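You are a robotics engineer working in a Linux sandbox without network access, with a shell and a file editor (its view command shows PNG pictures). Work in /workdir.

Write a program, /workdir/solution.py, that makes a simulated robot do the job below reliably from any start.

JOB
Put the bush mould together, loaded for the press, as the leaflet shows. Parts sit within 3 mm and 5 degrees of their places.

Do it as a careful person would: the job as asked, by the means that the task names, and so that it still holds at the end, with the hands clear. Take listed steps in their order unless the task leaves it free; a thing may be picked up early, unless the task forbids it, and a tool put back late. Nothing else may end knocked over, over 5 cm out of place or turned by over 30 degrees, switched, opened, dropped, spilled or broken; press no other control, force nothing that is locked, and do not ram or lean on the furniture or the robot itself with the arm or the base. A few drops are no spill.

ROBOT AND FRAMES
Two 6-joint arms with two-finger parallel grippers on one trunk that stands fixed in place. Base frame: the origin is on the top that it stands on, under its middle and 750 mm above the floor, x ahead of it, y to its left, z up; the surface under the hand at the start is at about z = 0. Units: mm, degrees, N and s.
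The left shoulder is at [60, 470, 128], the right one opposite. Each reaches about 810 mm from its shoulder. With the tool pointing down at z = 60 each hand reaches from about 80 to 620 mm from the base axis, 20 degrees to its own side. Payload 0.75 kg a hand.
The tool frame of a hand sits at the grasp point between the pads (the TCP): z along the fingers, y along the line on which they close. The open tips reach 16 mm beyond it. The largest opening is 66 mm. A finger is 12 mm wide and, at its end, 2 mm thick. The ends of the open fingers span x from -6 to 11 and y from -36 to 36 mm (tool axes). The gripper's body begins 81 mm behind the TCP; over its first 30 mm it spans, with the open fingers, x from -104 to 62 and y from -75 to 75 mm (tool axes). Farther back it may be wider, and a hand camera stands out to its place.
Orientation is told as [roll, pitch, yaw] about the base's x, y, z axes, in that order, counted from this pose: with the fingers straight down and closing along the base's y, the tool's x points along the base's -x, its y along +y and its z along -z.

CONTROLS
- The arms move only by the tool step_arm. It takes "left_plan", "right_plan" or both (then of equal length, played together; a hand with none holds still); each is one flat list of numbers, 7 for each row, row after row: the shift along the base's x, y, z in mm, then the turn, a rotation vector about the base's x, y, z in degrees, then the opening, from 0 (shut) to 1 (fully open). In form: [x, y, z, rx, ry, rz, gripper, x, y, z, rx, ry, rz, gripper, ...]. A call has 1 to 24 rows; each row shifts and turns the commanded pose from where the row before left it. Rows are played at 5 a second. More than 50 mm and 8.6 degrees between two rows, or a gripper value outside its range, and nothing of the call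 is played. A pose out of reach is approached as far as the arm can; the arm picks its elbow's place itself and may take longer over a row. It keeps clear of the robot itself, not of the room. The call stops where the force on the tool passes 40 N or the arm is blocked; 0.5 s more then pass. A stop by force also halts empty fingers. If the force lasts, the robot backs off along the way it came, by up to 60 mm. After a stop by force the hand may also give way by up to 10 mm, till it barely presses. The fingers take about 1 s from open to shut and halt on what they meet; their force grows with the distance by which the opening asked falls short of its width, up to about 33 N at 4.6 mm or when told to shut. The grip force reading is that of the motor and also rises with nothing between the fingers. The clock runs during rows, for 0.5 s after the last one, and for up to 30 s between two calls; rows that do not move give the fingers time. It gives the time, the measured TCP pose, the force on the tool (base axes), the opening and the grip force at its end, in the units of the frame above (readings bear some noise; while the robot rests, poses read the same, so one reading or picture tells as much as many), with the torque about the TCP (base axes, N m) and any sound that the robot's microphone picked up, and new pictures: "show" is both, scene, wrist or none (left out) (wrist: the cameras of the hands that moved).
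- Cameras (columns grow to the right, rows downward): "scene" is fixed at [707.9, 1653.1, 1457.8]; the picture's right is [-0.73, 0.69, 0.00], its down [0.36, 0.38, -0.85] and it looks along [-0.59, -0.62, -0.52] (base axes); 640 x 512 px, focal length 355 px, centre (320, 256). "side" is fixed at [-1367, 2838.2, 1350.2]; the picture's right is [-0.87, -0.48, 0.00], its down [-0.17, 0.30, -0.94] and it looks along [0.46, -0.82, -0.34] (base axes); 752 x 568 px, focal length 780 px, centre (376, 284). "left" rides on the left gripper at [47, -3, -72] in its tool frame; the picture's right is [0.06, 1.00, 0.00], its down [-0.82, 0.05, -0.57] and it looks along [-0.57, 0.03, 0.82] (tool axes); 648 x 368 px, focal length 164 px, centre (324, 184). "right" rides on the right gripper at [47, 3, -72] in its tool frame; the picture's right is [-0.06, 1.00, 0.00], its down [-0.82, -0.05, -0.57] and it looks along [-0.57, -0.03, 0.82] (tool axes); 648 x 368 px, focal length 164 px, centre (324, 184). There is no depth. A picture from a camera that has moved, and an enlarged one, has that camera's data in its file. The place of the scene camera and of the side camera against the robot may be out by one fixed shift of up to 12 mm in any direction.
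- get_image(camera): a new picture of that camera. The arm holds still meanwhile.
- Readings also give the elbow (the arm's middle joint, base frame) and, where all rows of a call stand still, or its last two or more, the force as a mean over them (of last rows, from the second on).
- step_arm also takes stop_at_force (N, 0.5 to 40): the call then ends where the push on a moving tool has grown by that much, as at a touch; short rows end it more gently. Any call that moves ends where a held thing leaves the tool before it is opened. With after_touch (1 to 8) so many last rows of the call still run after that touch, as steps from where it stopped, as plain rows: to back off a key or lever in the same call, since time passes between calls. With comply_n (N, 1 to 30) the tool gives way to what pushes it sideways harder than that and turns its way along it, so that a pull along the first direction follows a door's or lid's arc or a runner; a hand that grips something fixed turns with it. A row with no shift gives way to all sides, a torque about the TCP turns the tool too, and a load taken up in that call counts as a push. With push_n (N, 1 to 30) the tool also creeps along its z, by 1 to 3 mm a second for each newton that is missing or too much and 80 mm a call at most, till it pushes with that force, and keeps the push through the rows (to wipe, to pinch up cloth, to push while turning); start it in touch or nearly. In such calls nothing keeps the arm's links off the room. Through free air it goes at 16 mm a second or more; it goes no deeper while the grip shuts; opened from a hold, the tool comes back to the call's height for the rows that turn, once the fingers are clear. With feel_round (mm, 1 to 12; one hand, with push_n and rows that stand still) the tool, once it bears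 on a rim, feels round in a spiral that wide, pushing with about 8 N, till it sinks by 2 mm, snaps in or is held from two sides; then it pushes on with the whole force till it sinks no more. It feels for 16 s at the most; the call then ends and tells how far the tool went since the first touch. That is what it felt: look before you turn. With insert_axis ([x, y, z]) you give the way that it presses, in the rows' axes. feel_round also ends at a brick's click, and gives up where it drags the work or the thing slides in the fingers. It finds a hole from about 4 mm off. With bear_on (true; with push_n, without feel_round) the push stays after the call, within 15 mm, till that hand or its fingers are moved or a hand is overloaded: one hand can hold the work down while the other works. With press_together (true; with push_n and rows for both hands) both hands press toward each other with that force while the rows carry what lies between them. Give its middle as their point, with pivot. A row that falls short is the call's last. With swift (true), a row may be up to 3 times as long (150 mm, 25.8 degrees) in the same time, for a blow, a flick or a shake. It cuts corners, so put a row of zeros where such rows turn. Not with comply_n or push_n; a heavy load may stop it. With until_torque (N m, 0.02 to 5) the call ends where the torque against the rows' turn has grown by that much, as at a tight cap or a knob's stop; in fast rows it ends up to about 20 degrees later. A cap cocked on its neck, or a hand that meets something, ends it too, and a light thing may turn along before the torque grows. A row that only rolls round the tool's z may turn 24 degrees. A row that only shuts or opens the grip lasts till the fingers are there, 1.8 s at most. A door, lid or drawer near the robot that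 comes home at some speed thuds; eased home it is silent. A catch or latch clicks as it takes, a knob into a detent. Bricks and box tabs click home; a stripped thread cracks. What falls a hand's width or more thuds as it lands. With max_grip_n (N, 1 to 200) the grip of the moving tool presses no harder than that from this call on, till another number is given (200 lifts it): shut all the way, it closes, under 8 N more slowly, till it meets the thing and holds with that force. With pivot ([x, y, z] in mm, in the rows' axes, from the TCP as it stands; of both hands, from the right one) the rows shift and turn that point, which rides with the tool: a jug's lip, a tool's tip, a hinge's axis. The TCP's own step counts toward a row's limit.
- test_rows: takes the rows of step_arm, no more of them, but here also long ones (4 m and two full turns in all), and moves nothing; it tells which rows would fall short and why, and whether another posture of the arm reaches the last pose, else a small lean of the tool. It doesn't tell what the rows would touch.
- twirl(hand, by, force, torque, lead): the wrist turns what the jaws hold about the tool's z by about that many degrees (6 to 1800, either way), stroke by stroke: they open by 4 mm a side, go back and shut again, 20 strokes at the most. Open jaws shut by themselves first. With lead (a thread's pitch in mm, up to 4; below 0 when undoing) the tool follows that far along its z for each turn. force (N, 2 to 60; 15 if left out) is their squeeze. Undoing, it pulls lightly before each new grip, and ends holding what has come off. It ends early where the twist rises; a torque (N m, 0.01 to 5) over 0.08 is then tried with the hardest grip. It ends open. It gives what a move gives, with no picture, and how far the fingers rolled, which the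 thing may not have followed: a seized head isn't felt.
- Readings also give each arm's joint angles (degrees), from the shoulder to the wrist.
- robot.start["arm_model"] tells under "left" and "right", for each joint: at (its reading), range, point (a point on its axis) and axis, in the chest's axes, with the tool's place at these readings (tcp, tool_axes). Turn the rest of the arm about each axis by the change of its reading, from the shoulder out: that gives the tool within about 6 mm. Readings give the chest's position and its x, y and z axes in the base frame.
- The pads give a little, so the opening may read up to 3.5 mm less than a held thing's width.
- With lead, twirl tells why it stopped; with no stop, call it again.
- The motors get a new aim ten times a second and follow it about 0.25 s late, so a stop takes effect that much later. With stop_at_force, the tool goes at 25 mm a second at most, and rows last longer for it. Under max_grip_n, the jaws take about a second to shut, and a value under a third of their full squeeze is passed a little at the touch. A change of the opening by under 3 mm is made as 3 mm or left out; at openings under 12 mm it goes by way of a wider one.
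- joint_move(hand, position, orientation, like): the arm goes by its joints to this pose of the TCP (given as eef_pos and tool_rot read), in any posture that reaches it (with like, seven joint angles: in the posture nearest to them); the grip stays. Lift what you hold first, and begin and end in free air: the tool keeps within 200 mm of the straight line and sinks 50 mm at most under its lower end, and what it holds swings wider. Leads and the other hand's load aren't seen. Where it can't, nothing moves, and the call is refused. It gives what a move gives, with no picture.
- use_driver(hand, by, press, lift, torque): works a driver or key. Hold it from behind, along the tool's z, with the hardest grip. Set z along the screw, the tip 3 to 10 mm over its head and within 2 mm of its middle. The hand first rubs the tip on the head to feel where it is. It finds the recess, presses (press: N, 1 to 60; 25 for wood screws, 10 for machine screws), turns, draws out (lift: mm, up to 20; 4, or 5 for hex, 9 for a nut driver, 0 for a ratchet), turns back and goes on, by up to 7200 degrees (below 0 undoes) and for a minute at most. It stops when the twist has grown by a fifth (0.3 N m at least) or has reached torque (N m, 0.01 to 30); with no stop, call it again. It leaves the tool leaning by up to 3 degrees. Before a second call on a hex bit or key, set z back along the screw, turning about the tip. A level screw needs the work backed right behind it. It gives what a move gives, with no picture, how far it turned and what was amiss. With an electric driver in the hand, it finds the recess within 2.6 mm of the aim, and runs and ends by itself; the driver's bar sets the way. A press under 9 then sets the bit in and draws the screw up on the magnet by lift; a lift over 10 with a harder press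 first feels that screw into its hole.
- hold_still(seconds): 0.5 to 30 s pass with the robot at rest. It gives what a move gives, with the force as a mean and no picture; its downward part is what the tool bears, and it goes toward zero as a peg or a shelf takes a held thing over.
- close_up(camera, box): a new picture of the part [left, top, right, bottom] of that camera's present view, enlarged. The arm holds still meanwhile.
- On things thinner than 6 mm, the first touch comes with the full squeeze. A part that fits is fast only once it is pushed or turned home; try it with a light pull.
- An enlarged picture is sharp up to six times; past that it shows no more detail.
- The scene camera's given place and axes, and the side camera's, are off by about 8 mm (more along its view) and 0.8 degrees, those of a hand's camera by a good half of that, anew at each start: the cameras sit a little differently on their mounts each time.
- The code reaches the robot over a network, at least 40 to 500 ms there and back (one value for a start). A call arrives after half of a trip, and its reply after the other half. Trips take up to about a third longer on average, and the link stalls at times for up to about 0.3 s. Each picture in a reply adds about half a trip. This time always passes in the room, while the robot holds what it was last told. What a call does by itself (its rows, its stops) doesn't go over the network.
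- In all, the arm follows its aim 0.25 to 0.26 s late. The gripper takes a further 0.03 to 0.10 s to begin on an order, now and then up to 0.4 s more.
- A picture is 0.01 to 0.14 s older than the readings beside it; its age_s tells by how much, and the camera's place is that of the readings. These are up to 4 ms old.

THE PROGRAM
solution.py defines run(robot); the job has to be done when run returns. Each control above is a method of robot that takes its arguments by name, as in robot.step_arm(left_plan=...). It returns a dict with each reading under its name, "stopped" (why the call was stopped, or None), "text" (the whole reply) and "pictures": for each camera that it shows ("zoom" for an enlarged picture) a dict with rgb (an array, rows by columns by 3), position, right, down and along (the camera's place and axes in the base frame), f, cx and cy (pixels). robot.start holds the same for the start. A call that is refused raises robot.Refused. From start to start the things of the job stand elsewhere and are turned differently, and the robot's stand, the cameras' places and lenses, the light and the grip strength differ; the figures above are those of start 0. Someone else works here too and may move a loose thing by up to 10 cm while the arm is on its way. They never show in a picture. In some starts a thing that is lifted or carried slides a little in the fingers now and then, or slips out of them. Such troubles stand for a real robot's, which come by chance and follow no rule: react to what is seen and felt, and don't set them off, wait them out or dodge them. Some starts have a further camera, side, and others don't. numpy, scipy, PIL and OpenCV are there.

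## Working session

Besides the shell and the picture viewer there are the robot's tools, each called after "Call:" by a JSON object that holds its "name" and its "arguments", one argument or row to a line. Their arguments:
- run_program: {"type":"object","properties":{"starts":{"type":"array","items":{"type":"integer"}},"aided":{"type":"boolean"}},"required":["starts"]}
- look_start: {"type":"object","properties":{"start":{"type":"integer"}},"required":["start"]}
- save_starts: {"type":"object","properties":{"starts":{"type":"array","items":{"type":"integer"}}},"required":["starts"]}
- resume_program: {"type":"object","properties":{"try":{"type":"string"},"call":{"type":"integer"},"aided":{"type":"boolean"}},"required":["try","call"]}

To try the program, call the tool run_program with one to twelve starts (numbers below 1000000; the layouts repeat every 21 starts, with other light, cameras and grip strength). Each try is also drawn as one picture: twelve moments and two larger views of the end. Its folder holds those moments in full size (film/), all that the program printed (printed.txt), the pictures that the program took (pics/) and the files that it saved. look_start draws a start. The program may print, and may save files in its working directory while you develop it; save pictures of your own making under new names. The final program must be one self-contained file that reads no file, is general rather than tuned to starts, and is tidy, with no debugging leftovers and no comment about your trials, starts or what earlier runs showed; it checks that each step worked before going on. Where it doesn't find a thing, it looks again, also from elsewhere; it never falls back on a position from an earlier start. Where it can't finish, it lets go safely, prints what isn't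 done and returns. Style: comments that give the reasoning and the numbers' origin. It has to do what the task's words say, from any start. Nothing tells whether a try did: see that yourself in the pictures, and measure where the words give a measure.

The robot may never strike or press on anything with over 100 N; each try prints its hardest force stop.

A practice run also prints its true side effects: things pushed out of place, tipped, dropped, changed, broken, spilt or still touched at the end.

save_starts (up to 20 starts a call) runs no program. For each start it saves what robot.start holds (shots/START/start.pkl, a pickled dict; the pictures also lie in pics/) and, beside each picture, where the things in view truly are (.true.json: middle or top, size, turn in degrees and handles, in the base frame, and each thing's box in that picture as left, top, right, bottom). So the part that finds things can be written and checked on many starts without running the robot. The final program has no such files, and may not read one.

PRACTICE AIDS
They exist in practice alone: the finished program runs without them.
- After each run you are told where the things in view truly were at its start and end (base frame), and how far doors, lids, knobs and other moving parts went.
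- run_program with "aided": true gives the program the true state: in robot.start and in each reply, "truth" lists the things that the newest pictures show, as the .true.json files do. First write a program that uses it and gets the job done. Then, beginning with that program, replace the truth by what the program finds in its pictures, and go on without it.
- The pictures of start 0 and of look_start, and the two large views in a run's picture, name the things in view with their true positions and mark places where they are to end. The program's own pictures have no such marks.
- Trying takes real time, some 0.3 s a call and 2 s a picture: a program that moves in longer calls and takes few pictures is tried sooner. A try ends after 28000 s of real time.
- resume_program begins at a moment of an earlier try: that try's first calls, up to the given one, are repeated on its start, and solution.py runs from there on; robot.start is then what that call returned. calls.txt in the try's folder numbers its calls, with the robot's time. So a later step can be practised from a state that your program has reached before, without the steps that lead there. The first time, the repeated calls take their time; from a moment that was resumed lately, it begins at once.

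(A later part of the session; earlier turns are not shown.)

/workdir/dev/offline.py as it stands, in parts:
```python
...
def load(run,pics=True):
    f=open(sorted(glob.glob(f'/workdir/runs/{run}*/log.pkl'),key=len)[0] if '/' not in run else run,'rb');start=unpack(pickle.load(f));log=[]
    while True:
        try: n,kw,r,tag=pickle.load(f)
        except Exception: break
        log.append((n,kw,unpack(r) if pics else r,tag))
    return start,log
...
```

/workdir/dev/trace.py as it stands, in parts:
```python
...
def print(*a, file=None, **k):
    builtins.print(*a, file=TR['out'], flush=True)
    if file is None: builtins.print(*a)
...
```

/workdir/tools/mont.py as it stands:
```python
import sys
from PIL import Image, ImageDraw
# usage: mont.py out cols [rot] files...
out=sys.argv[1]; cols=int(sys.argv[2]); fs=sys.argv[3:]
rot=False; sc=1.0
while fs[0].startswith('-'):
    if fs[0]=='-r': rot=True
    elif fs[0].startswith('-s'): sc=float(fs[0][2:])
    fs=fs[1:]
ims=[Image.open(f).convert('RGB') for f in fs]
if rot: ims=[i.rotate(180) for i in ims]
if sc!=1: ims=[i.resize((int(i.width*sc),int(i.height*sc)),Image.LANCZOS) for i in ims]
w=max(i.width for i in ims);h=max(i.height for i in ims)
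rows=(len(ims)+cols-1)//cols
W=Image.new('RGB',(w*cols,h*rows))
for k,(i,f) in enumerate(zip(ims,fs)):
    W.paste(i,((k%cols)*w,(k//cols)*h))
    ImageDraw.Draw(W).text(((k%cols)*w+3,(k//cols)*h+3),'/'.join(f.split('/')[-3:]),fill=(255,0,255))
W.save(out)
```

```bash
cd /workdir && tail -8 runs/051_start224/calls.txt | cut -c1-220; cat runs/051_start224/printed.txt; ls runs/051_start224 runs/051_start224/film; ls dev; sed -n 280,340p src/50_job.py
```

```text
556 1028.9 s step_arm
557 1030.4 s step_arm
558 1032.1 s step_arm
559 1037.0 s step_arm
560 1037.2 s close_up
561 1042.1 s step_arm
562 1043.8 s step_arm
563 1045.6 s step_arm
The mould is together and loaded.
runs/051_start224:
calls.txt
film
film.png
pics
printed.txt
solution.py

runs/051_start224/film:
00_0s.png
01_44s.png
02_68s.png
03_113s.png
04_195s.png
05_245s.png
06_340s.png
07_419s.png
08_585s.png
09_801s.png
10_894s.png
11_1046s.png
_all.py
an1.py
an10.py
an11.py
an12.py
an13.py
an14.py
an15.py
an16.py
an17.py
an18.py
an19.py
an2.py
an20.py
an21.py
an22.py
an23.py
an24.py
an25.py
an26.py
an27.py
an28.py
an29.py
an3.py
an30.py
an31.py
an4.py
an5.py
an6.py
an7.py
an8.py
an9.py
cal_008_start0.pkl
cal_008_start2.pkl
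cal_010_start12.pkl
cal_010_start5.pkl
cal_010_start7.pkl
cal_016_start0.pkl
calls.py
exp_head.py
fin.py
final_028.py
final_036.py
final_050.py
fit0.py
lag.py
lib0.py
offline.py
picview.py
plun.py
probe.py
rec.py
replay.py
show.py
src_028
src_036
src_050
st.py
stock_008_start0.pkl
stock_008_start2.pkl
stock_010_start12.pkl
stock_010_start5.pkl
stock_010_start7.pkl
t1.py
t2.py
t20.py
t21.py
t22.py
t23.py
t24.py
t25.py
t26.py
t27.py
t28.py
t3.py
t30.py
t31.py
t32.py
t33.py
t34.py
t35.py
t36.py
t37.py
t38.py
t39.py
t4.py
t40.py
t4b.py
t4c.py
t4d.py
t5.py
t6.py
t7.py
tail_collect.py
tail_drag.py
tail_empty.py
tail_guard.py
tail_job.py
tail_leaf.py
tail_move.py
tail_noise.py
tail_noise2.py
tail_resume.py
tail_stop.py
tilt.py
trace.py
x_cock.py
x_drop.py
x_empty.py
x_redo.py
        plate = top_plate(members)
        others = [part] + [Body(body.kind, base @ body.T) for body in members if body is not plate]
        spread = np.r_[[0.3 * DEG] * 3, 0.8, 0.8, 0.5]
        base = fit(plate.shape, base @ plate.T, [view], spread, 1.2, 0.2, others).T @ inverse(plate.T)
        if part.kind is CHARGE:
            # For the pot plate that is up to 2 mm lengthwise; a charge has room to make up half of it.
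            along = base[:3, 0]
            return shifted(base, np.clip((self.base - base)[:3, 3] @ along / 2, -1.2, 1.2) * along)
        return base

    def hover(self, arm, place, plan):
        """A pose near a place from which the camera sees both the held part and the mould."""
        kind, (along, across) = place.kind, self.base[:3, :2].T
        tool = shifted(self.base @ plan.seat @ inverse(arm.held.T), (place.entry + HOVER) * UP)
        if kind is CHARGE:
            # Only an end of the pot tells where it lies lengthwise: the one on the camera's side.
            return shifted(tool, (22 * np.sign(tool[:3, 0] @ along) - place.T[0, 3]) * along)
        if is_plate(kind):
            # A plate would hide the mould, so it hovers beside it, rather far than near.
            bodies = self.bodies()
            sides = [(abs(side), shifted(tool, side * across + 0.3 * abs(side) * UP)) for side in (130, -130, 95, -95)]
            return max(sides, key=lambda side: side[0] / 7 + self.ease(arm, side[1], arm.opening, 10, bodies, arm.held))[1]
        return tool

    def aim(self, arm, place):
        """Hover over a place and see the held part and the mould in one picture, so that what
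        the arm is off by drops out. Returns the plan and the base's pose as seen."""
        kind = place.kind
        for _ in range(3):
            plan = self.plan_seat(arm, arm.held, place)
            if not plan:
                raise Trouble("the %s can't reach its place as it sits in the hand" % kind.name)
            self.travel(arm, self.hover(arm, place, plan))
            self.check_hold(arm)
            before, part = arm.held.T, arm.tool() @ arm.held.T
            below = pose(self.base[:3, :3], part[:3, 3] - (place.entry + HOVER) * UP)
            points = np.vstack([apply(below, cuboid((-45, 45), (-30, 30), (0, 12)).corners),
                                apply(part, kind.shape.corners())])
            view = arm.picture(None if is_plate(kind) else points, 4)
            self.look_in_hand(arm, view)
            base = self.look_at_mould(view, self.mould, Body(kind, view.tool @ arm.held.T))
            if norm(gap(arm.held.T, before)[:3]) < 6 * DEG:
                return plan, base
        raise Trouble("the %s keeps turning in the fingers" % kind.name)

    def enter(self, arm, mouth, leading, within):
        """Start the held part into its place; tells whether it went in.

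        With the tool at `mouth`, the part's `leading` points are level with what guides it. Each
        step strays by about 0.6 mm, so the part is only pushed while it is `within` so many mm of
        its line, and else moved across. A chamfer may need 10 N to draw it in.
        """
        arm.approach(shifted(mouth, 2.5 * UP), leading, within)
        self.check_hold(arm)
        push = 0
        for _ in range(14):
            height = arm.tool()[2, 3] - mouth[2, 3]
            if height < -3.5 or push > 12:
                break
            if height > -1.5 and arm.off_line(mouth, leading) > within + 0.3:
                arm.step(shifted(mouth, min(height + 0.3, 2) * UP), leading, free=False)
```

```bash
cd /workdir && cat src/30_arm.py
```

```text
# ---------------------------------------------------------------- an arm

JOINTS = [0, 1, 3, 4, 5, 6]         # the third of the seven readings is a dummy
# Half the band in which each joint stays put by friction, and the band's middle (measured with
# 2 mm steps). The shoulder's are for the wrist 400 mm out, and grow with that distance.
FRICTION = np.array([0.14, 0.64, 0.38, 0.15, 0.15, 0.13]) * DEG
SAG = np.array([0, -0.8, -0.37, 0, 0, 0]) * DEG
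# How far a joint gives for each N mm, from its lag under a load and against a stop.
GIVE = np.array([0.25, 0.25, 0.2, 0.4, 0.4, 1.0]) * DEG / 1000
# How far off the readings may be: six joint zeros, the camera's mount, the arm's foot.
ERROR_SPREAD = np.r_[np.array([1, 1, 1, 3, 2, 2]) * DEG, [0.4 * DEG] * 3, [4.0] * 3,
                     [0.3 * DEG] * 3, 3.0, 3.0, 1.0]
# Joint ranges clear of the postures in which a small step of the tool is a large one of the
# joints: the arm stretched or folded, the wrist straight or over the shoulder.
EASY = np.array([(-60, -58, 16, -100, 20, -180), (150, 180, 166, 100, 180, 180)])
REST = 1        # rows without a shift that end a move, as the arm follows 0.25 s late


class Arm:
    """One arm: where its tool truly is, and moves that allow for its joints' friction."""

    def __init__(self, robot, name):
        self.robot, self.name = robot, name
        self.side = 1 if name == "left" else -1
        start, model = robot.start, robot.start["arm_model"][name]
        chest = pose(np.array(start["chest axes"]).T, start["chest position"])
        self.axes = unit(np.array(model["axis"])[JOINTS] @ chest[:3, :3].T)
        self.points = apply(chest, np.array(model["point"])[JOINTS])
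        self.zero = np.array(model["at"])[JOINTS] * DEG
        low, high = np.array(model["range"])[JOINTS].T
        self.limits = np.array([np.maximum(low + 4, EASY[0]), np.minimum(high - 4, EASY[1])]) * DEG
        u, _, v = np.linalg.svd(np.array(model["tool_axes"]).T)
        self.home = chest @ pose(u @ v, model["tcp"])
        self.shoulder = self.points[1]
        self.read(start)
        picture = start["pictures"][name]
        u, _, v = np.linalg.svd(np.array([picture[k] for k in ("right", "down", "along")]).T)
        self.told_mount = inverse(self.home) @ pose(u @ v, picture["position"])
        self.set_errors(np.zeros(18))
        self.aim, self.aim_known = None, False
        self.grip = MAX_OPENING
        self.held = None        # a Body, with its pose in the tool frame
        # Command minus reading for each joint: the band's middle and half width, learnt on the way.
        self.band = np.c_[SAG, FRICTION]
        self.doubt = np.array([np.diag([0.7 * DEG, 0.3 * h]) ** 2 for h in FRICTION])
        self.heading = np.zeros(6)

    # -- kinematics

    def chain(self, q):
        """The tool pose that joint readings q stand for, and its Jacobian as nudges."""
        R, t, axes, points = np.eye(3), np.zeros(3), [], []
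        for axis, point, angle in zip(self.axes, self.points, q - self.zero):
            axes.append(R @ axis)
            points.append(R @ point + t)
            R = R @ turn(axis * angle)
            t = points[-1] - R @ point
        T = pose(R, t) @ self.home
        return T, np.c_[axes, np.cross(axes, T[:3, 3] - points)].T

    def set_errors(self, errors):
        self.errors = errors
        self.mount = nudge(self.told_mount, errors[6:12])
        foot = pose(p=self.points[0])
        self.foot = nudge(foot, errors[12:]) @ inverse(foot)

    def tool(self, q=None):
        """Where the tool truly is at readings q (now, if none are given)."""
        return self.foot @ self.chain((self.q if q is None else q) + self.errors[:6])[0]

    def solve(self, T, seed=None):
        """The readings at which the tool truly is at T, or None if it can't get there."""
        goal = inverse(self.foot) @ T
        q = self.rough(goal) if seed is None else seed + self.errors[:6]
        if q is None:
            return None
        for _ in range(12):
            now, J = self.chain(q)
            miss = gap(goal, now)
            if norm(miss[3:]) < 0.02 and norm(miss[:3]) < 1e-4:
                q = q - self.errors[:6]
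                return q if self.slack(q) > 0 else None
            q = q + np.clip(np.linalg.lstsq(J, miss, rcond=None)[0], -0.5, 0.5)
        return None

    def wrist(self, T):
        """From the shoulder to the wrist, with the tool at T."""
        return apply(T @ inverse(self.home), self.points[4]) - self.shoulder

    def rough(self, T):
        """Elbow-up joint angles for T in closed form, taking the links' offsets as small."""
        wrist = self.wrist(T)
        upper, fore = self.points[2] - self.shoulder, self.points[4] - self.points[2]
        a, b, c = norm(upper), norm(fore), norm(wrist)
        if not 0.2 * (a + b) < c < a + b - 1:
            return None

        def rise(v):
            return np.arctan2(v[2], norm(v[:2]))

        lift = rise(wrist) + np.arccos((a * a + c * c - b * b) / (2 * a * c))
        bend = np.arccos((c * c - a * a - b * b) / (2 * a * b))
        q = self.zero.copy()
        q[0] += self.axes[0, 2] * wrap(np.arctan2(wrist[1], wrist[0]) - np.arctan2(fore[1], fore[0]))
        q[1] -= lift - np.arctan2(upper[2], upper[:2] @ unit(fore[:2]))
        q[2] += bend - np.arccos(unit(upper) @ unit(fore))
        for _ in range(6):
            now, J = self.chain(q)
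            q[3:] += np.clip(np.linalg.lstsq(J[:3, 3:], gap(T, now)[:3], rcond=None)[0], -0.8, 0.8)
        q[5] = wrap(q[5])
        return q

    def slack(self, q):
        """Degrees left to the nearest of the limits that this program keeps to."""
        return np.minimum(q - self.limits[0], self.limits[1] - q).min() / DEG

    # -- moves

    def read(self, reply):
        """Joint angles from a reply: the angles (0.04 degrees of noise) and the pose (0.15 mm)."""
        name = self.name
        q = np.array(reply[name + "_joint angles"])[JOINTS] * DEG
        R = Rotation.from_euler("xyz", reply[name + "_tool_rot"], degrees=True).as_matrix()
        T, J = self.chain(q)
        weights = 1 / np.r_[[0.04 * DEG] * 3, [0.15] * 3] ** 2
        miss = gap(pose(R @ FINGERS_DOWN, reply[name + "_eef_pos"]), T)
        self.q = q + np.linalg.solve(J.T * weights @ J + np.eye(6) / (0.04 * DEG) ** 2, J.T * weights @ miss)
        self.opening = reply[name + "_opening"]
        self.force = np.array(reply[name + "_contact_force"])

    def play(self, aims, rest=REST, **options):
        """Send commanded poses as rows."""
        rows, aim = [], self.aim
        for new in list(aims) + [aims[-1]] * rest:
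            step = gap(new, aim)
            parts = int(max(norm(step[3:]) / 48, norm(step[:3]) / (8.3 * DEG))) + 1
            rows += [np.r_[step[3:] / parts, step[:3] / parts / DEG, self.grip / MAX_OPENING]] * parts
            aim = new
        for i in range(0, len(rows), 24):
            reply = self.robot.step_arm(**{self.name + "_plan": np.ravel(rows[i:i + 24]).tolist()}, **options)
            self.read(reply)
            short = [line for line in reply["text"].splitlines() if "out of reach" in line]
            if reply["stopped"] or short:
                self.aim, self.aim_known = self.chain(self.q + self.band[:, 0] * self.lever(self.q))[0], False
                raise Trouble("the %s arm was stopped: %s" % (self.name, reply["stopped"] or short[0]))
        self.aim = aim

    def lever(self, q):
        return np.array([1, max(0.4, norm(self.wrist(self.chain(q)[0])[:2]) / 400), 1, 1, 1, 1])

    def follow(self, path, rest=REST, free=True, push=0.0):
        """Take the joints through the readings in `path`, a row each.

        A joint trails its command by the edge of its friction band, so the command leads by
        that much in the direction in which the joint has to go. It also leads by what each
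        joint gives under the load, less a `push` (N) that then acts straight down. After a move
        through `free` air, what the joints still trail by corrects the bands.
        """
        begin, last, aims = self.q.copy(), self.q, []
        lift = (self.held.kind.weight if self.held else 0) - push
        for q in path:
            moving = np.abs(q - last) > 0.02 * DEG
            self.heading = np.where(moving, np.sign(q - last), self.heading)
            last = np.where(moving, q, last)
            command = q + (self.band[:, 0] + self.heading * self.band[:, 1]) * self.lever(q)
            aims.append(self.chain(command + GIVE * self.chain(q)[1][5] * lift)[0])
        self.play(aims, rest)
        if free and self.aim_known:
            self.learn((command - self.q) / self.lever(self.q), np.abs(self.q - begin).max())

    def learn(self, lag, travel):
        """A Kalman step for each joint's band; the bands drift with the posture."""
        drift = 0.15 * DEG + min(0.02 * travel, 0.2 * DEG)
        for j in range(6):
            P = self.doubt[j] + np.diag([drift, 0.15 * drift]) ** 2
            H = np.array([1.0, self.heading[j]])
            gain = P @ H / (H @ P @ H + (0.05 * DEG) ** 2)
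            self.band[j] += gain * (lag[j] - H @ self.band[j])
            self.doubt[j] = P - np.outer(gain, H @ P)
        self.band[:, 1] = np.clip(self.band[:, 1], 0.3 * FRICTION, 2 * FRICTION)

    def timed(self, corners, pace, start=None):
        """Rows along straight joint moves through `corners`: at most `pace` mm or pace / 5
        degrees of the tool to a row, easing in and out."""
        corners = np.array([self.q if start is None else start] + list(corners))
        steps = [gap(self.tool(b), self.tool(a)) for a, b in zip(corners, corners[1:])]
        turns = np.abs(np.diff(corners, axis=0)).max(1) / DEG
        marks = np.r_[0, np.cumsum([max(norm(s[3:]), 5 * t, 1e-6) for s, t in zip(steps, turns)])]
        count = int(marks[-1] / pace) + 3
        speed = np.minimum(1, np.minimum(np.arange(count) + 1, count - np.arange(count) - 0.5) / 2.5)
        at = np.cumsum(speed) / speed.sum() * marks[-1]
        return np.array([np.interp(at, marks, column) for column in corners.T]).T

    def reach(self, T, seed=None):
        q = self.solve(T, seed)
        if q is None:
            raise Trouble("a pose is out of the %s arm's reach" % self.name)
        return q

    def slide(self, T, pace=8.0, free=True, push=0.0):
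        """Take the tool to T in a straight line; a short one is a single row, which strays least."""
        begin, path = self.tool(), [self.q]
        way = gap(T, begin)
        count = int(max(norm(way[3:]), 200 * norm(way[:3])) / pace) + 1
        for i in range(1, count + 1):
            path.append(self.reach(nudge(begin, way * i / count), path[-1]))
        self.follow(path[1:], REST + (pace > 8), free, push)

    def step(self, T, points, free=True, push=0.0):
        """One short row towards T that puts the tool's `points` on their vertical lines.

        To turn back one of the three large joints, its command has to jump across the friction
        band (10 mm and more at the tool), and it lands a millimetre off. So these only go on,
        and the wrist makes up the rest by leaning the tool some tenths of a degree.
        """
        now, J = self.tool(), self.chain(self.q + self.errors[:6])[1]
        rows, wanted = [J[:3] / (0.7 * DEG)], [gap(T, now)[:3] / (0.7 * DEG)]
        for point in points:
            weights = 1 / np.array([0.15, 0.15, 0.7])
            rows.append(weights[:, None] * (J[3:] + np.cross(J[:3].T, now[:3, :3] @ point).T))
            wanted.append(weights * (apply(T, point) - apply(now, point)))
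        going = self.heading * (1, 1, 1, 0, 0, 0)
        bounds = np.where(going > 0, 0, -np.inf), np.where(going < 0, 0, np.inf)
        change = lsq_linear(np.vstack(rows), np.concatenate(wanted), bounds, "bvls").x
        self.follow([self.q + change], REST + 1, free, push)

    def off_line(self, T, points):
        """How far the tool's `points` are beside where they would be at T."""
        return np.linalg.norm((apply(self.tool(), points) - apply(T, points))[:, :2], axis=1).max()

    def approach(self, T, points, within):
        """Bring the tool down to T in steps, until its `points` are `within` so many mm of their line.

        Every joint arrives from the side from which it will go on downwards: what it trails by
        at one step is what it will trail by at the next.
        """
        first = self.reach(shifted(T, 6 * UP), self.q)
        ahead = self.reach(T, first) - first
        side = np.where(np.abs(ahead) > 0.03 * DEG, np.sign(ahead), np.where(first > self.q, 1, -1))
        run_up = side * np.maximum(np.abs(ahead), 0.3 * DEG)
        self.follow(np.vstack([self.timed([first - 1.5 * run_up], 14), first - np.outer((0.9, 0.3), run_up)]))
        for height in (3,) + (0,) * 7:
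            self.step(shifted(T, height * UP), points)
            if not height and self.off_line(T, points) < within and self.tool()[2, 3] < T[2, 3] + 2:
                break
        if max(self.off_line(T, points), self.tool()[2, 3] - T[2, 3]) > 7:
            raise Surprise("the %s hand meets something on its way down" % self.name)

    def haul(self, shift, push=0.0):
        """Take the fingertips sideways against friction. The soft joints pull with about 1 N for
        each mm by which the command leads, so that lead is built up by a mm at a time."""
        goal, lead = shifted(self.tool(), shift), np.zeros(3)
        for _ in range(10):
            self.step(shifted(goal, lead), [TIP], False, push)
            miss = (apply(goal, TIP) - apply(self.tool(), TIP)) * (1, 1, 0)
            if norm(miss) < 0.7:
                break
            lead += miss / max(1.0, norm(miss))
        self.relax()

    def relax(self):
        """Take any push off, lest the hand drop when it lets go."""
        self.follow([self.q], free=False)

    def reset_aim(self):
        """Rows shift a commanded pose that no reading tells. After a joint move it is known."""
        self.aim = self.chain(self.q + self.band[:, 0] * self.lever(self.q))[0]
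        angles = Rotation.from_matrix(self.aim[:3, :3] @ FINGERS_DOWN).as_euler("xyz", degrees=True)
        self.read(self.robot.joint_move(hand=self.name, position=self.aim[:3, 3].tolist(), orientation=angles.tolist(),
                                        like=np.insert(self.q / DEG, 2, 0).tolist()))
        self.aim_known = True

    def set_grip(self, opening, **options):
        """A row that only works the fingers lasts until they are there."""
        self.grip = float(np.clip(opening, 0, MAX_OPENING))
        self.play([self.aim], **options)

    # -- pictures

    def picture(self, points=None, margin=12.0):
        """A picture enlarged on `points` and `margin` mm round them (six times at the most)."""
        if points is None:
            return View(self, self.robot.get_image(camera=self.name)["pictures"][self.name])
        local = apply(inverse(self.tool() @ self.mount), points)
        depth = np.maximum(local[:, 2:], 20)
        uv, edge = local[:, :2] / depth * FOCAL + (WIDTH / 2, HEIGHT / 2), margin * FOCAL / depth
        size = np.array([WIDTH, HEIGHT])
        low, high = np.clip((uv - edge).min(0), 0, size), np.clip((uv + edge).max(0), 0, size)
        half = max(1 / 6, ((high - low) / size).max()) * size / 2
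        return self.enlarged(np.clip((low + high) / 2, half, size - half), half)

    def enlarged(self, middle, half):
        box = [int(round(v)) for v in np.r_[middle - half, middle + half]]
        return View(self, self.robot.close_up(camera=self.name, box=box)["pictures"]["zoom"])


def calibrate(arms, sightings, fingertips, base):
    """Fit both arms' errors and the base's pose to what the cameras saw.

    `sightings` are (view, match) of the mould base and `fingertips` the same of the hands' own
    fingers; each match holds its pose and information relative to the camera.
    """
    def residuals(x):
        for i, arm in enumerate(arms):
            arm.set_errors(x[18 * i:18 * i + 18] * ERROR_SPREAD)
        T = flat(x[36], x[37], base[2, 3], x[38] / 100)
        out = [x[:36]]
        out += [root @ gap(inverse(view.arm.tool(view.q) @ view.arm.mount) @ T, seen)
                for view, seen, root in sightings]
        out += [root @ gap(inverse(view.arm.mount), seen) for view, seen, root in fingertips]
        return np.concatenate(out)

    start = np.r_[np.concatenate([arm.errors / ERROR_SPREAD for arm in arms]), base[:2, 3], 100 * yaw_of(base)]
    result = least_squares(residuals, start, loss="soft_l1", f_scale=2.5, max_nfev=12)
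    residuals(result.x)     # leaves the arms with the errors that were found
    return flat(result.x[36], result.x[37], base[2, 3], result.x[38] / 100)


def sighting(view, match):
    """A match relative to its camera, with the root of its information for `calibrate`.

    The readings' own noise (0.2 mm, 0.05 degrees) limits what one picture can tell.
    """
    to_camera = np.kron(np.eye(2), view.camera[:3, :3].T)
    lever = np.eye(6)
    lever[3:, :3] = np.cross(np.eye(3), match.T[:3, 3] - view.camera[:3, 3]).T
    noise = lever @ np.diag(np.r_[[0.05 * DEG] * 3, [0.2] * 3] ** 2) @ lever.T
    covariance = np.linalg.inv(match.information + 1e-6 * np.eye(6)) + noise
    root = np.linalg.cholesky(np.linalg.inv(to_camera @ covariance @ to_camera.T)).T
    return view, inverse(view.camera) @ match.T, root
```

```bash
cd /workdir && cat dev/probe.py | head -30; ls shots | head -3; f=$(ls shots/0/pics/*scene*.true.json | head -1); python3 -c "
import json,sys
d=json.load(open('$f'))
print(type(d)); 
print(json.dumps(d)[:1500])"; for s in 222 223 224 225 226 227 228 229 231 3004 50012 700016; do echo $s $(tail -1 runs/051_start$s/calls.txt); done;  for s in 211 221 230; do echo $s $(tail -1 runs/050_start$s/calls.txt); done
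```

```text
def run(robot):
    s = robot.start
    print({k[6:]: v for k, v in s.items() if k in ('right_eef_pos', 'right_tool_rot', 'right_contact_force', 'right_wrist_torque', 'right_joint angles')})
    r = robot.get_image(camera='right')
    t = r.get('truth'); t = t['things'] if isinstance(t, dict) else t
    for x in t:
        if x['name'] in ('cavity plate', 'guide pin'): print(x['name'], x['centre'], x['tilt'], x['foot_top_z'])
0
1
10
<class 'dict'>
{"time_s": 0.0, "things": [{"name": "mould base", "centre": [268.0, -50.0, 12.0], "size": [220.0, 90.0, 24.0], "yaw": -80.0, "tilt": 0, "foot_top_z": [0.0, 24.0], "box": [156, 313, 192, 340]}, {"name": "guide pin", "centre": [410.0, 88.0, 50.0], "size": [16.0, 16.0, 87.0], "yaw": -94.0, "tilt": 0, "foot_top_z": [6.0, 93.0], "box": [154, 340, 160, 352]}, {"name": "guide pin", "centre": [396.0, -119.0, 50.0], "size": [16.0, 16.0, 87.0], "yaw": -94.0, "tilt": 0, "foot_top_z": [6.0, 93.0], "box": [142, 319, 148, 331]}, {"name": "core pin", "centre": [470.0, -133.0, 20.0], "size": [12.0, 12.0, 40.0], "yaw": -92.0, "tilt": 0, "foot_top_z": [0.0, 41.0]}, {"name": "inner tube", "centre": [340.0, 299.0, 12.0], "size": [19.0, 19.0, 24.0], "yaw": -71.0, "tilt": 0, "foot_top_z": [0.0, 24.0]}, {"name": "outer shell", "centre": [485.0, 271.0, 12.0], "size": [36.0, 36.0, 24.0], "yaw": -179.0, "tilt": 0, "foot_top_z": [0.0, 24.0], "box": [154, 376, 163, 385]}, {"name": "inner tube", "centre": [297.0, 267.0, 12.0], "size": [19.0, 19.0, 24.0], "yaw": -11.0, "tilt": 0, "foot_top_z": [0.0, 24.0]}, {"name": "outer shell", "centre": [276.0, 205.0, 12.0], "size": [36.0, 36.0, 24.0], "yaw": 104.0, "tilt": 0, "foot_top_z": [0.0, 24.0], "box": [189, 347, 197, 355]}, {"name": "core pin", "centre": [139.0, -224.0, 20.0], "size": [12.0, 12.0,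 40.0], "yaw": 111.0, "tilt": 0, "foot_top_z": [0.0, 41.0]}, {"name": "inner tube", "centre": [245.0, 309.0, 12.0], "size": [19.0, 19.0, 24.0], "yaw": 106.0, "tilt":
222 577 987.7 s step_arm
223 541 1112.7 s step_arm
224 563 1045.6 s step_arm
225 605 1175.1 s step_arm
226 636 1079.8 s step_arm
227 536 911.4 s step_arm
228 543 957.9 s step_arm
229 512 872.1 s step_arm
231 550 945.8 s step_arm
3004 536 1063.3 s step_arm
50012 619 1121.7 s step_arm
700016 588 1216.7 s step_arm
211 533 930.0 s step_arm
221 544 1062.2 s step_arm
230 562 1039.3 s step_arm
```

View /workdir/runs/051_start224/film.png

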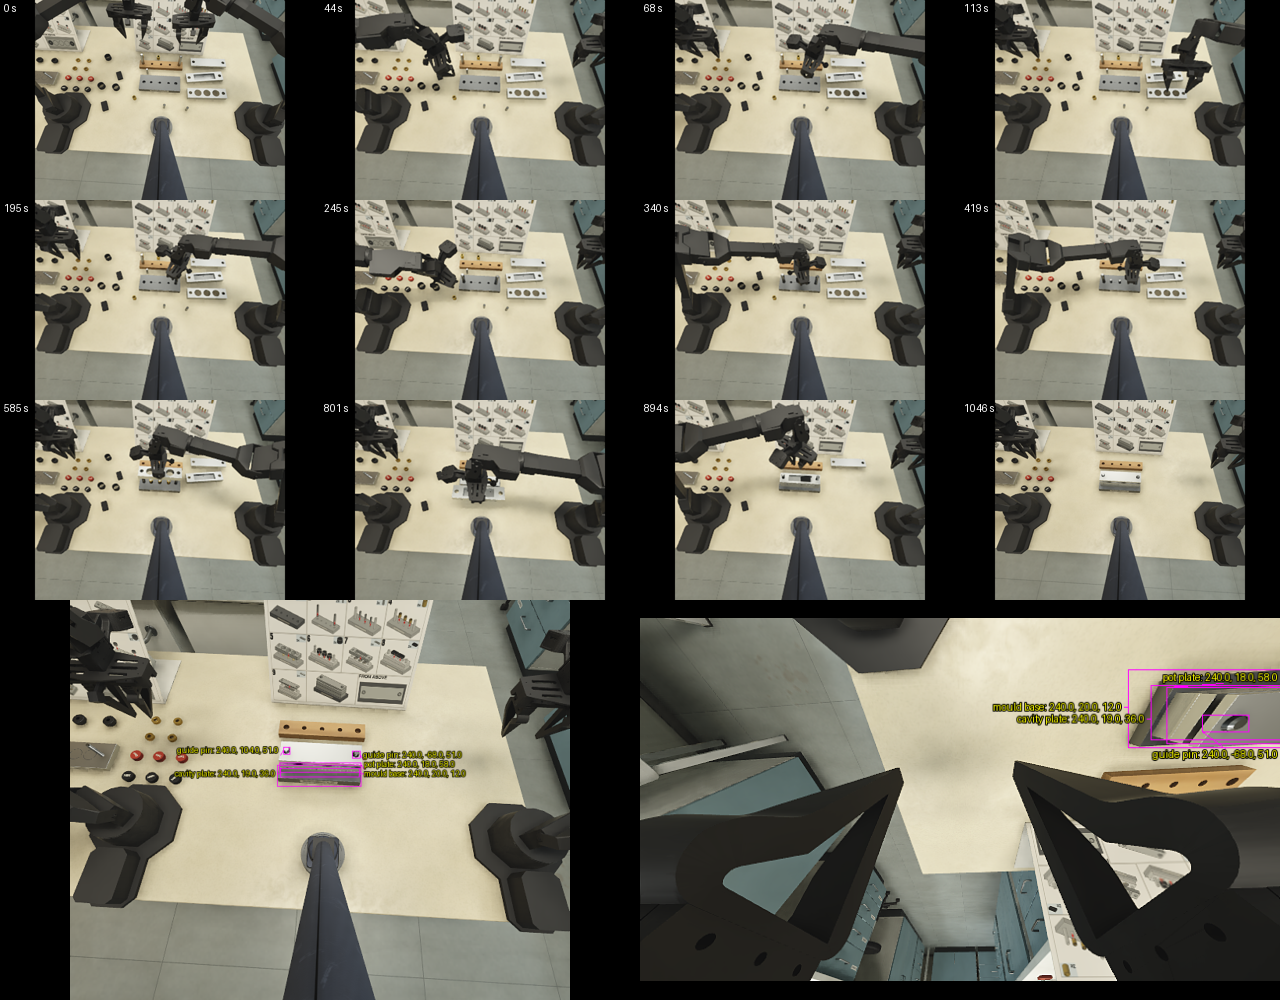

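```bash
cd /workdir && cat > dev/probe_top.py <<'E'
import numpy as np
def things(r):
    t = r.get('truth'); return t['things'] if isinstance(t, dict) else t
def run(robot):
    r = robot.get_image(camera='scene')
    t = things(r); p = r['pictures']['scene']
    base = [x for x in t if x['name'] == 'mould base'][0]
    print('base', base['centre'], base['yaw'])
    yaw = np.radians(base['yaw']); c = np.array(base['centre'])
    seen = {}
    for cam in ('scene', 'right', 'left'):
        p = robot.get_image(camera=cam)['pictures'][cam]
        for along, across in ((98, 24), (-98, 24), (98, -24), (-98, -24)):
            P = c * (1, 1, 0) + (along * np.cos(yaw) - across * np.sin(yaw), along * np.sin(yaw) + across * np.cos(yaw), 86)
            d = P - np.array(p['position']); z = d @ p['along']
            if z < 10: continue
            u, v = p['cx'] + p['f'] * (d @ p['right']) / z, p['cy'] + p['f'] * (d @ p['down']) / z
            h, w = p['rgb'].shape[:2]
            if not (8 < u < w - 8 and 8 < v < h - 8): continue
            try:
                r = robot.close_up(camera=cam, box=[int(u - 7), int(v - 7), int(u + 7), int(v + 7)])
            except robot.Refused as e:
                print(e); continue
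            for x in things(r):
                seen[(x['name'], tuple(x['centre']))] = x
            if any(k[0] == 'plunger plate' for k in seen): break
        if any(k[0] == 'plunger plate' for k in seen): break
    for k, x in seen.items():
        print(x['name'], x['centre'], x['yaw'], x['tilt'], x['foot_top_z'])
E
cp dev/probe_top.py solution.py
```

```text
(no output)
```

Call:
{"name": "resume_program", "arguments": {
  "try": "051_start224",
  "call": 563,
  "aided": true
}}

```text
start 224: the program ran to its end; ended at 1050 s after 12 calls; force stops 0; side effects: none; picture: runs/052_start224/film.png
truly, at the start (base frame, mm): mould base middle [240.0, 20.0, 12.0], turned -90.0 degrees; guide pin middle [365.0, 124.0, 50.0], turned -90.0 degrees; guide pin middle [365.0, -84.0, 50.0], turned -90.0 degrees; core pin middle [107.0, -9.0, 20.0], turned 73.0 degrees; inner tube middle [421.0, 38.0, 12.0], turned -56.0 degrees; outer shell middle [209.0, 335.0, 12.0], turned 154.0 degrees; core pin middle [312.0, 95.0, 20.0], turned -136.0 degrees; inner tube middle [424.0, 137.0, 12.0], turned 84.0 degrees; outer shell middle [404.0, 342.0, 12.0], turned -168.0 degrees; core pin middle [100.0, -122.0, 20.0], turned -149.0 degrees; inner tube middle [148.0, 148.0, 12.0], turned -162.0 degrees; outer shell middle [205.0, 255.0, 12.0], turned 159.0 degrees; cavity plate middle [193.0, -230.0, 12.0], turned -88.0 degrees; pot plate middle [296.0, -226.0, 10.0], turned -83.0 degrees; rubber charge middle [97.0, 295.0, 6.0], turned -156.0 degrees; rubber charge middle [283.0, 252.0, 6.0], turned 24.0 degrees
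truly, at the end (base frame, mm): mould base middle [240.0, 20.0, 12.0], turned -90.0 degrees; guide pin middle [240.0, 104.0, 51.0], turned -102.0 degrees; guide pin middle [240.0, -68.0, 51.0], turned -79.0 degrees; core pin middle [240.0, 67.0, 27.0], turned 33.0 degrees; inner tube middle [240.0, 67.0, 36.0], turned 35.0 degrees; outer shell middle [240.0, 19.0, 36.0], turned 121.0 degrees; core pin middle [240.0, 20.0, 27.0], turned -150.0 degrees; inner tube middle [240.0, 20.0, 36.0], turned 176.0 degrees; outer shell middle [240.0, 66.0, 36.0], turned 133.0 degrees; core pin middle [240.0, -27.0, 27.0], turned -149.0 degrees; inner tube middle [240.0, -27.0, 36.0], turned -173.0 degrees; outer shell middle [240.0, -28.0, 36.0], turned 130.0 degrees; cavity plate middle [240.0, 19.0, 36.0], turned -90.0 degrees; pot plate middle [240.0, 18.0, 58.0], turned -90.0 degrees; rubber charge middle [239.0, 47.0, 58.0], turned 90.0 degrees; rubber charge middle [240.0, -10.0, 58.0], turned -90.0 degrees
base [240.0, 20.0, 12.0] -90.0
mould base [240.0, 20.0, 12.0] -90.0 0 [0.0, 24.0]
guide pin [240.0, 104.0, 51.0] -102.0 3 [7.0, 95.0]
guide pin [240.0, -68.0, 51.0] -79.0 3 [7.0, 95.0]
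core pin [240.0, 67.0, 27.0] 33.0 0 [7.0, 48.0]
inner tube [240.0, 67.0, 36.0] 35.0 0 [24.0, 48.0]
outer shell [240.0, 19.0, 36.0] 121.0 0 [24.0, 48.0]
core pin [240.0, 20.0, 27.0] -150.0 0 [7.0, 48.0]
inner tube [240.0, 20.0, 36.0] 176.0 0 [24.0, 48.0]
outer shell [240.0, 66.0, 36.0] 133.0 0 [24.0, 48.0]
core pin [240.0, -27.0, 27.0] -149.0 0 [7.0, 48.0]
inner tube [240.0, -27.0, 36.0] -173.0 0 [24.0, 48.0]
outer shell [240.0, -28.0, 36.0] 130.0 0 [24.0, 48.0]
cavity plate [240.0, 19.0, 36.0] -90.0 0 [24.0, 48.0]
pot plate [240.0, 18.0, 58.0] -90.0 0 [48.0, 68.0]
rubber charge [239.0, 47.0, 58.0] 90.0 0 [52.0, 64.0]
rubber charge [240.0, -10.0, 58.0] -90.0 0 [52.0, 64.0]
```

```bash
cd /workdir && cp dev/final_050.py solution.py; ls runs/051_start224/pics | tail -70 | tr '\n' ' '; echo; sed -n '425,563p' runs/051_start224/calls.txt | awk '{printf "%s:%s:%s  ", $1,$2,substr($4,1,5)}'; echo; cat dev/trace.py dev/rec.py dev/tail_resume.py dev/tail_job.py; cat dev/x_redo.py
```

```text
453_zoom.json 453_zoom.png 471_zoom.json 471_zoom.png 474_zoom.json 474_zoom.png 484_right.json 484_right.png 494_right.json 494_right.png 496_right.json 496_right.png 498_right.json 498_right.png 500_right.json 500_right.png 502_right.json 502_right.png 504_right.json 504_right.png 506_right.json 506_right.png 508_right.json 508_right.png 510_right.json 510_right.png 512_right.json 512_right.png 514_right.json 514_right.png 516_right.json 516_right.png 518_right.json 518_right.png 525_zoom.json 525_zoom.png 528_zoom.json 528_zoom.png 538_zoom.json 538_zoom.png 545_zoom.json 545_zoom.png 548_zoom.json 548_zoom.png 551_zoom.json 551_zoom.png 554_zoom.json 554_zoom.png 565_zoom.json 565_zoom.png 572_zoom.json 572_zoom.png 575_zoom.json 575_zoom.png 578_zoom.json 578_zoom.png 581_zoom.json 581_zoom.png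 591_right.json 591_right.png 600_right.json 600_right.png 602_right.json 602_right.png 604_right.json 604_right.png 606_right.json 606_right.png 612_zoom.json 612_zoom.png 
425:777.8:step_  426:782.6:step_  427:782.9:close  428:785.1:step_  429:786.5:step_  430:787.8:step_  431:789.4:step_  432:790.7:step_  433:792.1:step_  434:793.7:step_  435:799.6:step_  436:801.1:step_  437:801.4:get_i  438:804.8:step_  439:806.8:step_  440:808.2:step_  441:809.5:step_  442:810.9:step_  443:812.2:step_  444:813.6:step_  445:814.9:step_  446:815.2:get_i  447:816.7:step_  448:817.0:get_i  449:818.5:step_  450:818.7:get_i  451:820.3:step_  452:820.5:get_i  453:822.0:step_  454:822.3:get_i  455:823.8:step_  456:824.1:get_i  457:825.6:step_  458:825.9:get_i  459:827.4:step_  460:827.6:get_i  461:829.1:step_  462:829.4:get_i  463:830.9:step_  464:831.2:get_i  465:832.7:step_  466:833.0:get_i  467:834.5:step_  468:834.8:get_i  469:836.3:step_  470:836.5:get_i  471:838.0:step_  472:839.2:step_  473:840.7:step_  474:842.5:step_  475:847.1:step_  476:847.5:close  477:852.6:step_  478:856.4:step_  479:856.7:close  480:858.8:step_  481:860.2:step_  482:861.6:step_  483:862.9:step_  484:864.3:step_  485:865.7:step_  486:867.6:step_  487:873.4:step_  488:875.5:step_  489:875.8:close  490:879.2:step_  491:880.5:step_  492:881.9:step_  493:883.7:step_  494:885.3:step_  495:891.0:step_  496:891.3:close  497:894.0:step_  498:894.2:close  499:900.4:step_  500:904.5:step_  501:904.8:close  502:911.6:step_  503:916.8:step_  504:917.0:close  505:919.2:step_  506:920.6:step_  507:922.0:step_  508:923.4:step_  509:924.7:step_  510:926.9:step_  511:933.2:step_  512:938.8:step_  513:943.6:step_  514:943.9:close  515:947.1:step_  516:948.4:step_  517:949.8:step_  518:951.2:step_  519:952.7:step_  520:958.2:step_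  521:958.4:close  522:964.9:step_  523:968.2:step_  524:968.5:close  525:974.6:step_  526:978.8:step_  527:979.2:close  528:984.6:step_  529:989.6:step_  530:989.9:close  531:992.0:step_  532:993.4:step_  533:994.7:step_  534:996.0:step_  535:997.4:step_  536:999.0:step_  537:1004.9:step_  538:1006.6:step_  539:1006.9:get_i  540:1010.3:step_  541:1012.3:step_  542:1013.6:step_  543:1015.0:step_  544:1016.3:step_  545:1017.7:step_  546:1019.0:step_  547:1020.4:step_  548:1020.7:get_i  549:1022.2:step_  550:1022.7:get_i  551:1024.2:step_  552:1024.4:get_i  553:1025.9:step_  554:1026.2:get_i  555:1027.7:step_  556:1028.9:step_  557:1030.4:step_  558:1032.1:step_  559:1037.0:step_  560:1037.2:close  561:1042.1:step_  562:1043.8:step_  563:1045.6:step_  
# tracing: wraps Job methods, prints what they measured, saves annotated pictures
import builtins, sys
def print(*a, file=None, **k):
    builtins.print(*a, file=TR['out'], flush=True)
    if file is None: builtins.print(*a)
TR = dict(out=open('trace.txt', 'w'), n=0, dir='ann', t0=time.time(), robot=None, fits=[])
def _say(*a): print('[%4d %4.0fs]' % (len(TR['robot'].log) if hasattr(TR['robot'], 'f') else TR['robot'].i, time.time() - TR['t0']), *a, flush=True, file=TR['out'])
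def _fmt(g): return '%s deg %s mm' % ((g[:3] / DEG).round(1), g[3:].round(1))
_fit = fit
def fit(shape, T, views, spread, reach=2.0, slop=0.25, others=(), prior=None):
    m = _fit(shape, T, views, spread, reach, slop, others, prior)
    if len(views) == 1: TR['fits'].append((shape, m, views[0], others, reach))
    return m
def _flush(name):
    fits, TR['fits'] = TR['fits'], []
    views = list(dict.fromkeys(f[2] for f in fits)); out = []
    for v in views:
        im = v.rgb.copy()
        for shape in dict.fromkeys(f[0] for f in fits if f[2] is v):
            _, m, _, others, _ = max((f for f in fits if f[0] is shape and f[2] is v), key=lambda f: f[1].merit())
            out.append('%.2f/%d' % (m.merit(), m.count))
            P, uv, n = v.samples(shape, m.T, others)
            if len(P):
                off, st = v.edge_peaks(uv, n, 4); w = (st * np.exp(-.5 * (off / max(1, .25 * v.scale(m.T[:3, 3]))) ** 2)).max(1)
                for p, k in zip(uv, w): cv2.circle(im, (int(round(p[0])), int(round(p[1]))), 1, (0, 255, 0) if k > .4 else (255, 0, 0), -1)
        im = im[::-1, ::-1].copy(); cv2.putText(im, '%03d %s' % (TR['n'], name), (4, 16), 0, .5, (255, 0, 255), 1, cv2.LINE_AA)
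        os.makedirs(TR['dir'], exist_ok=True); cv2.imwrite('%s/%03d_%s.jpg' % (TR['dir'], TR['n'], name.replace(' ', '_')), im[..., ::-1], [1, 92]); TR['n'] += 1
    return '#%d merits %s' % (TR['n'] - 1, ' '.join(out))
def _wrap(cls, name, after=None, before=None):
    f = getattr(cls, name)
    def g(self, *a, **k):
        ctx = before(self, *a) if before else None
        try: r = f(self, *a, **k)
        except Trouble as e:
            _say('  !', name, e, _flush(name + ' FAIL') if TR['fits'] else ''); raise
        if after: after(self, r, ctx, *a)
        return r
    setattr(cls, name, g)
def _cal(s, r, c): TR['fits'] = []; _say('calibrated', s.base[:2, 3].round(1), round(yaw_of(s.base) / DEG, 1), [(a.errors / np.r_[[DEG]*9, 1, 1, 1, [DEG]*3, 1, 1, 1]).round(1).tolist() for a in s.arms])
_wrap(Bench, 'calibrate', _cal)
def _id(s, r, c, *a): TR['fits'] = []; _say('stock: missing', [k.name for k in r], s.base[:2, 3].round(1), [(b.kind.name, b.T[:3, 3].round().astype(int).tolist()) + (('lying',) if tilt_of(b.T) > .5 else ()) for b in s.scenery + s.loose])
_wrap(Bench, 'identify', _id)
_wrap(Job, 'plan', lambda s, p, c, pl: _say('PLAN', pl.kind.name, pl.T[0, 3], p.arm.name, 'from', p.body.T[:2, 3].round(), 'ease %.1f/%.1f lean %d' % (p.ease, p.then.ease, round(p.lean / DEG)), '' if hasattr(p.then, 'seat') else 'RELAY'))
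_wrap(Job, 'look_at', lambda s, r, c, arm, b: _say('  look', _fmt(gap(b.T, c)), _flush('look ' + b.kind.name)), lambda s, arm, b: b.T)
_wrap(Job, 'pick', lambda s, r, c, p: _say('  picked: opening %.1f' % p.arm.opening, 'off', _fmt(gap(p.arm.held.T, grasp(p.body, p.yaw, p.lean)[1].T))))
_wrap(Job, 'look_in_hand', lambda s, r, c, arm, *a: _say('  in hand', _fmt(gap(arm.held.T, c))), lambda s, arm, *a: arm.held.T)
_wrap(Job, 'aim', lambda s, r, c, arm, pl: _say('  aim: base', _fmt(gap(r[1], s.base)), _flush('aim ' + pl.kind.name), (arm.q / DEG).round()))
_wrap(Arm, 'approach', lambda s, r, c, T, *a: None)
_wrap(Arm, 'step', lambda s, r, c, T, P, *a: _say('    step off %.2f z %.1f' % (s.off_line(T, P), s.tool()[2, 3]), _fmt(gap(s.tool(), T)), 'F', s.force, a[1:] or ''))
_wrap(Arm, 'slide', lambda s, r, c, T, *a: _say('    slide z %.1f' % s.tool()[2, 3], _fmt(gap(s.tool(), T)), 'F', s.force, a[2:]) if len(a) > 2 else None)
_wrap(Job, 'lower', lambda s, r, c, arm, T, *a: _say('  lower:', r, _fmt(gap(arm.tool(), T)), 'F', arm.force))
def _meas(s, m, c, arm, pl):
    ms = [f[1] for f in TR['fits'] if f[0] is pl.kind.shape]
    _say('  SITS', pl.kind.name, _fmt(gap(m.T, pl.body.T)), 'home %.2f raised %.2f' % (ms[0].merit(), best(ms[1:]).merit()))
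    TR['fits'] = [f for f in TR['fits'] if f[0] is not pl.kind.shape] + [(pl.kind.shape, Match(TR['base'] @ m.T, m.score, m.count)) + f[2:] for f in TR['fits'] if f[1] is m]
    _say('      ', _flush('verify ' + pl.kind.name))
_wrap(Job, 'measure', _meas)
_wrap(Job, 'verify')
_wrap(Job, 'look_at_mould', lambda s, r, *a: TR.update(base=r))
_wrap(Job, 'enter', lambda s, r, c, arm, T, *a: _say('  enter:', r))
_wrap(Job, 'stand', lambda s, r, c, *a: _say('  stood', _flush('stand')))
_wrap(Bench, 'travel', lambda s, r, c, arm, T: _say('    travel off', _fmt(gap(arm.tool(), T))) if norm(gap(arm.tool(), T)[3:]) > 6 else None)

KINDS = {k.name: k for k in list(globals().values()) if isinstance(k, Kind)}
def _pack(b): return None if b is None else (b.kind.name, b.T)
def _unpack(b): return None if b is None else Body(KINDS[b[0]], b[1])
def dump_state(s):
    arms = [{k: _pack(v) if k == 'held' else v for k, v in a.__dict__.items() if k != 'robot'} for a in s.arms]
    return dict(arms=arms, base=s.base, floor=s.floor, surveys=s.surveys, stock_known=s.stock_known, left=len(s.to_do), placed=s.to_do[0].body is not None, fetched=s.to_do[0].fetched,
                active=s.active and s.active.name, **{k: [_pack(b) for b in getattr(s, k)] for k in ('own', 'mould', 'scenery', 'loose')})
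def load_state(robot, d):
    s = Job.__new__(Job); s.robot = robot; s.arms = []; s.tried = []; s.misses = []; s.enough = FOUND
    for a in d['arms']:
        arm = Arm.__new__(Arm); arm.__dict__.update(a, robot=robot, held=_unpack(a['held'])); s.arms.append(arm)
    for k in ('base', 'floor', 'surveys', 'stock_known'): setattr(s, k, d[k])
    for k in ('own', 'mould', 'scenery', 'loose'): setattr(s, k, [_unpack(b) for b in d[k]])
    s.to_do = leaflet_places()[-d['left']:]; s.active = next((a for a in s.arms if a.name == d['active']), None)
    if d['placed']: s.to_do[0].body = s.mould[-1]
    s.to_do[0].fetched = d.get("fetched", False)
    return s
def _save(s, pl):
    if hasattr(TR['robot'], 'f'):
        os.makedirs('states', exist_ok=True); pickle.dump(dump_state(s), open('states/%04d.pkl' % len(TR['robot'].log), 'wb'))
_wrap(Job, 'fill', None, _save)
def _ch(s, r, c):
    t = TR['robot'].truth if hasattr(TR['robot'], 'f') else None; t = (t['things'] if isinstance(t, dict) else t) or []
    pot = [x for x in t if x['name'] == 'pot plate']
    true = [(apply(inverse(flat(*pot[0]['centre'][:2], 0, yaw_of(s.base))), x['centre'])[:2].round(1).tolist(), float(np.round(wrap(x['yaw'] - yaw_of(s.base) / DEG, 180), 1))) for x in t if x['name'] == 'rubber charge' and x['centre'][2] > 50] if pot else ''
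    TR['fits'] = []
    _say('  CHARGES', [((-s.base[:3, :3].T @ d)[:2].round(1).tolist(), float(np.round(wrap(yaw_of(T) - yaw_of(s.base), np.pi) / DEG, 1))) for T, d in r], 'true', true)
_wrap(Job, 'measure_charges', _ch)
_wrap(Job, 'drag', lambda s, r, c, T, d: _say('  dragged', (s.base[:3, :3].T @ d).round(1)))
_wrap(Job, 'thread', lambda s, r, c, *a: _say('  thread:', r, _flush('thread')))

# ================================================================ dev only
import pickle, time, traceback, os
np.set_printoptions(precision=2, suppress=True, linewidth=200)
class Recorder:
    """logs every call; pictures are kept as png bytes"""
    def __init__(s, robot):
        s._r = robot; s.start = robot.start; s.Refused = robot.Refused; s.log = []; s.truth = robot.start.get('truth'); s.tag = ''
        s.f = open('log.pkl', 'wb'); pickle.dump(s.pack(robot.start), s.f)
    def pack(s, r):
        r = dict(r)
        if r.get('pictures'):
            r['pictures'] = {k: dict(v, rgb=cv2.imencode('.png', np.asarray(v['rgb']))[1]) for k, v in r['pictures'].items()}
        return r
    def __getattr__(s, name):
        def call(**kw):
            r = getattr(s._r, name)(**kw)
            s.last = r; s.log.append(name)
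            if r.get('truth') is not None: s.truth = r['truth']
            pickle.dump((name, kw, s.pack(r), s.tag), s.f); s.f.flush()
            return r
        return call
def run(robot):
    robot = TR['robot'] = Recorder(robot); TR['t0'] = time.time()
    import base64
    st = robot.start

    if st.get('time_s', 99) > 1:
        states = [pickle.loads(base64.b64decode(s)) for s in STATES]
        if 'left_joint angles' in st:
            state = min(states, key=lambda d: sum(norm(a['q'] / DEG - np.array(st[a['name'] + '_joint angles'])[JOINTS]) for a in d['arms']))
        else: state = states[0]
        job = load_state(robot, state)
        Job.__new__ = lambda cls, *a: job
        Job.__init__ = lambda s, r: None
        Job.calibrate = lambda s: None
    try: _run(robot)
    except Exception: print(traceback.format_exc()[-700:])
    _say('end')
_run = run
def run(robot):
    robot = TR['robot'] = Recorder(robot); TR['t0'] = time.time()
    try: _run(robot)
    except Exception: print(traceback.format_exc()[-700:])
    _say('end')
# injected faults: each plate is at first measured 3.5 mm off, so that it is taken out and put in again; second charge dropped
INJ = {}
_measure2 = Job.measure
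def _m(s, arm, pl):
    m = _measure2(s, arm, pl)
    if is_plate(pl.kind):
        n = INJ[pl.kind] = INJ.get(pl.kind, 0) + 1
        if n <= 3: m.T = shifted(m.T, (3.2 - m.T[0, 3], 0, 0)); _say('INJECT off')
    return m
Job.measure = _m
_aim2 = Job.aim
def _a(s, arm, pl):
    r = _aim2(s, arm, pl)
    if pl.kind is CHARGE and pl.T[0, 3] < 0 and 'c' not in INJ:
        INJ['c'] = 1; plan, base = r
        arm.slide(shifted(base @ plan.seat @ inverse(arm.held.T), (plan.height + 6) * UP))
        arm.set_grip(span(arm.held) + 6, rest=3); arm.set_grip(0, rest=2); _say('INJECT drop')
    return r
Job.aim = _a
_persist2 = Job.persist
Job.persist = lambda s, action, tries, *a: _persist2(s, action, min(tries, 5), *a)
```

```bash
cd /workdir && cat > dev/probe_stack.py <<'E'
def run(robot):
    r = robot.get_image(camera='scene')
    t = r.get('truth'); t = t['things'] if isinstance(t, dict) else t
    for x in t:
        if 'plate' in x['name'] or x['name'] in ('guide pin', 'rubber charge'): print(x['name'], x['centre'], x['tilt'], x['foot_top_z'])
E
cp dev/probe_stack.py solution.py; python3 tools/mont.py /tmp/v.png 3 -r -s0.65 runs/051_start224/pics/{484_right,494_right,500_right,506_right,512_right,518_right,525_zoom,591_right,600_right,604_right,606_right,612_zoom}.png
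```

```text
(no output)
```

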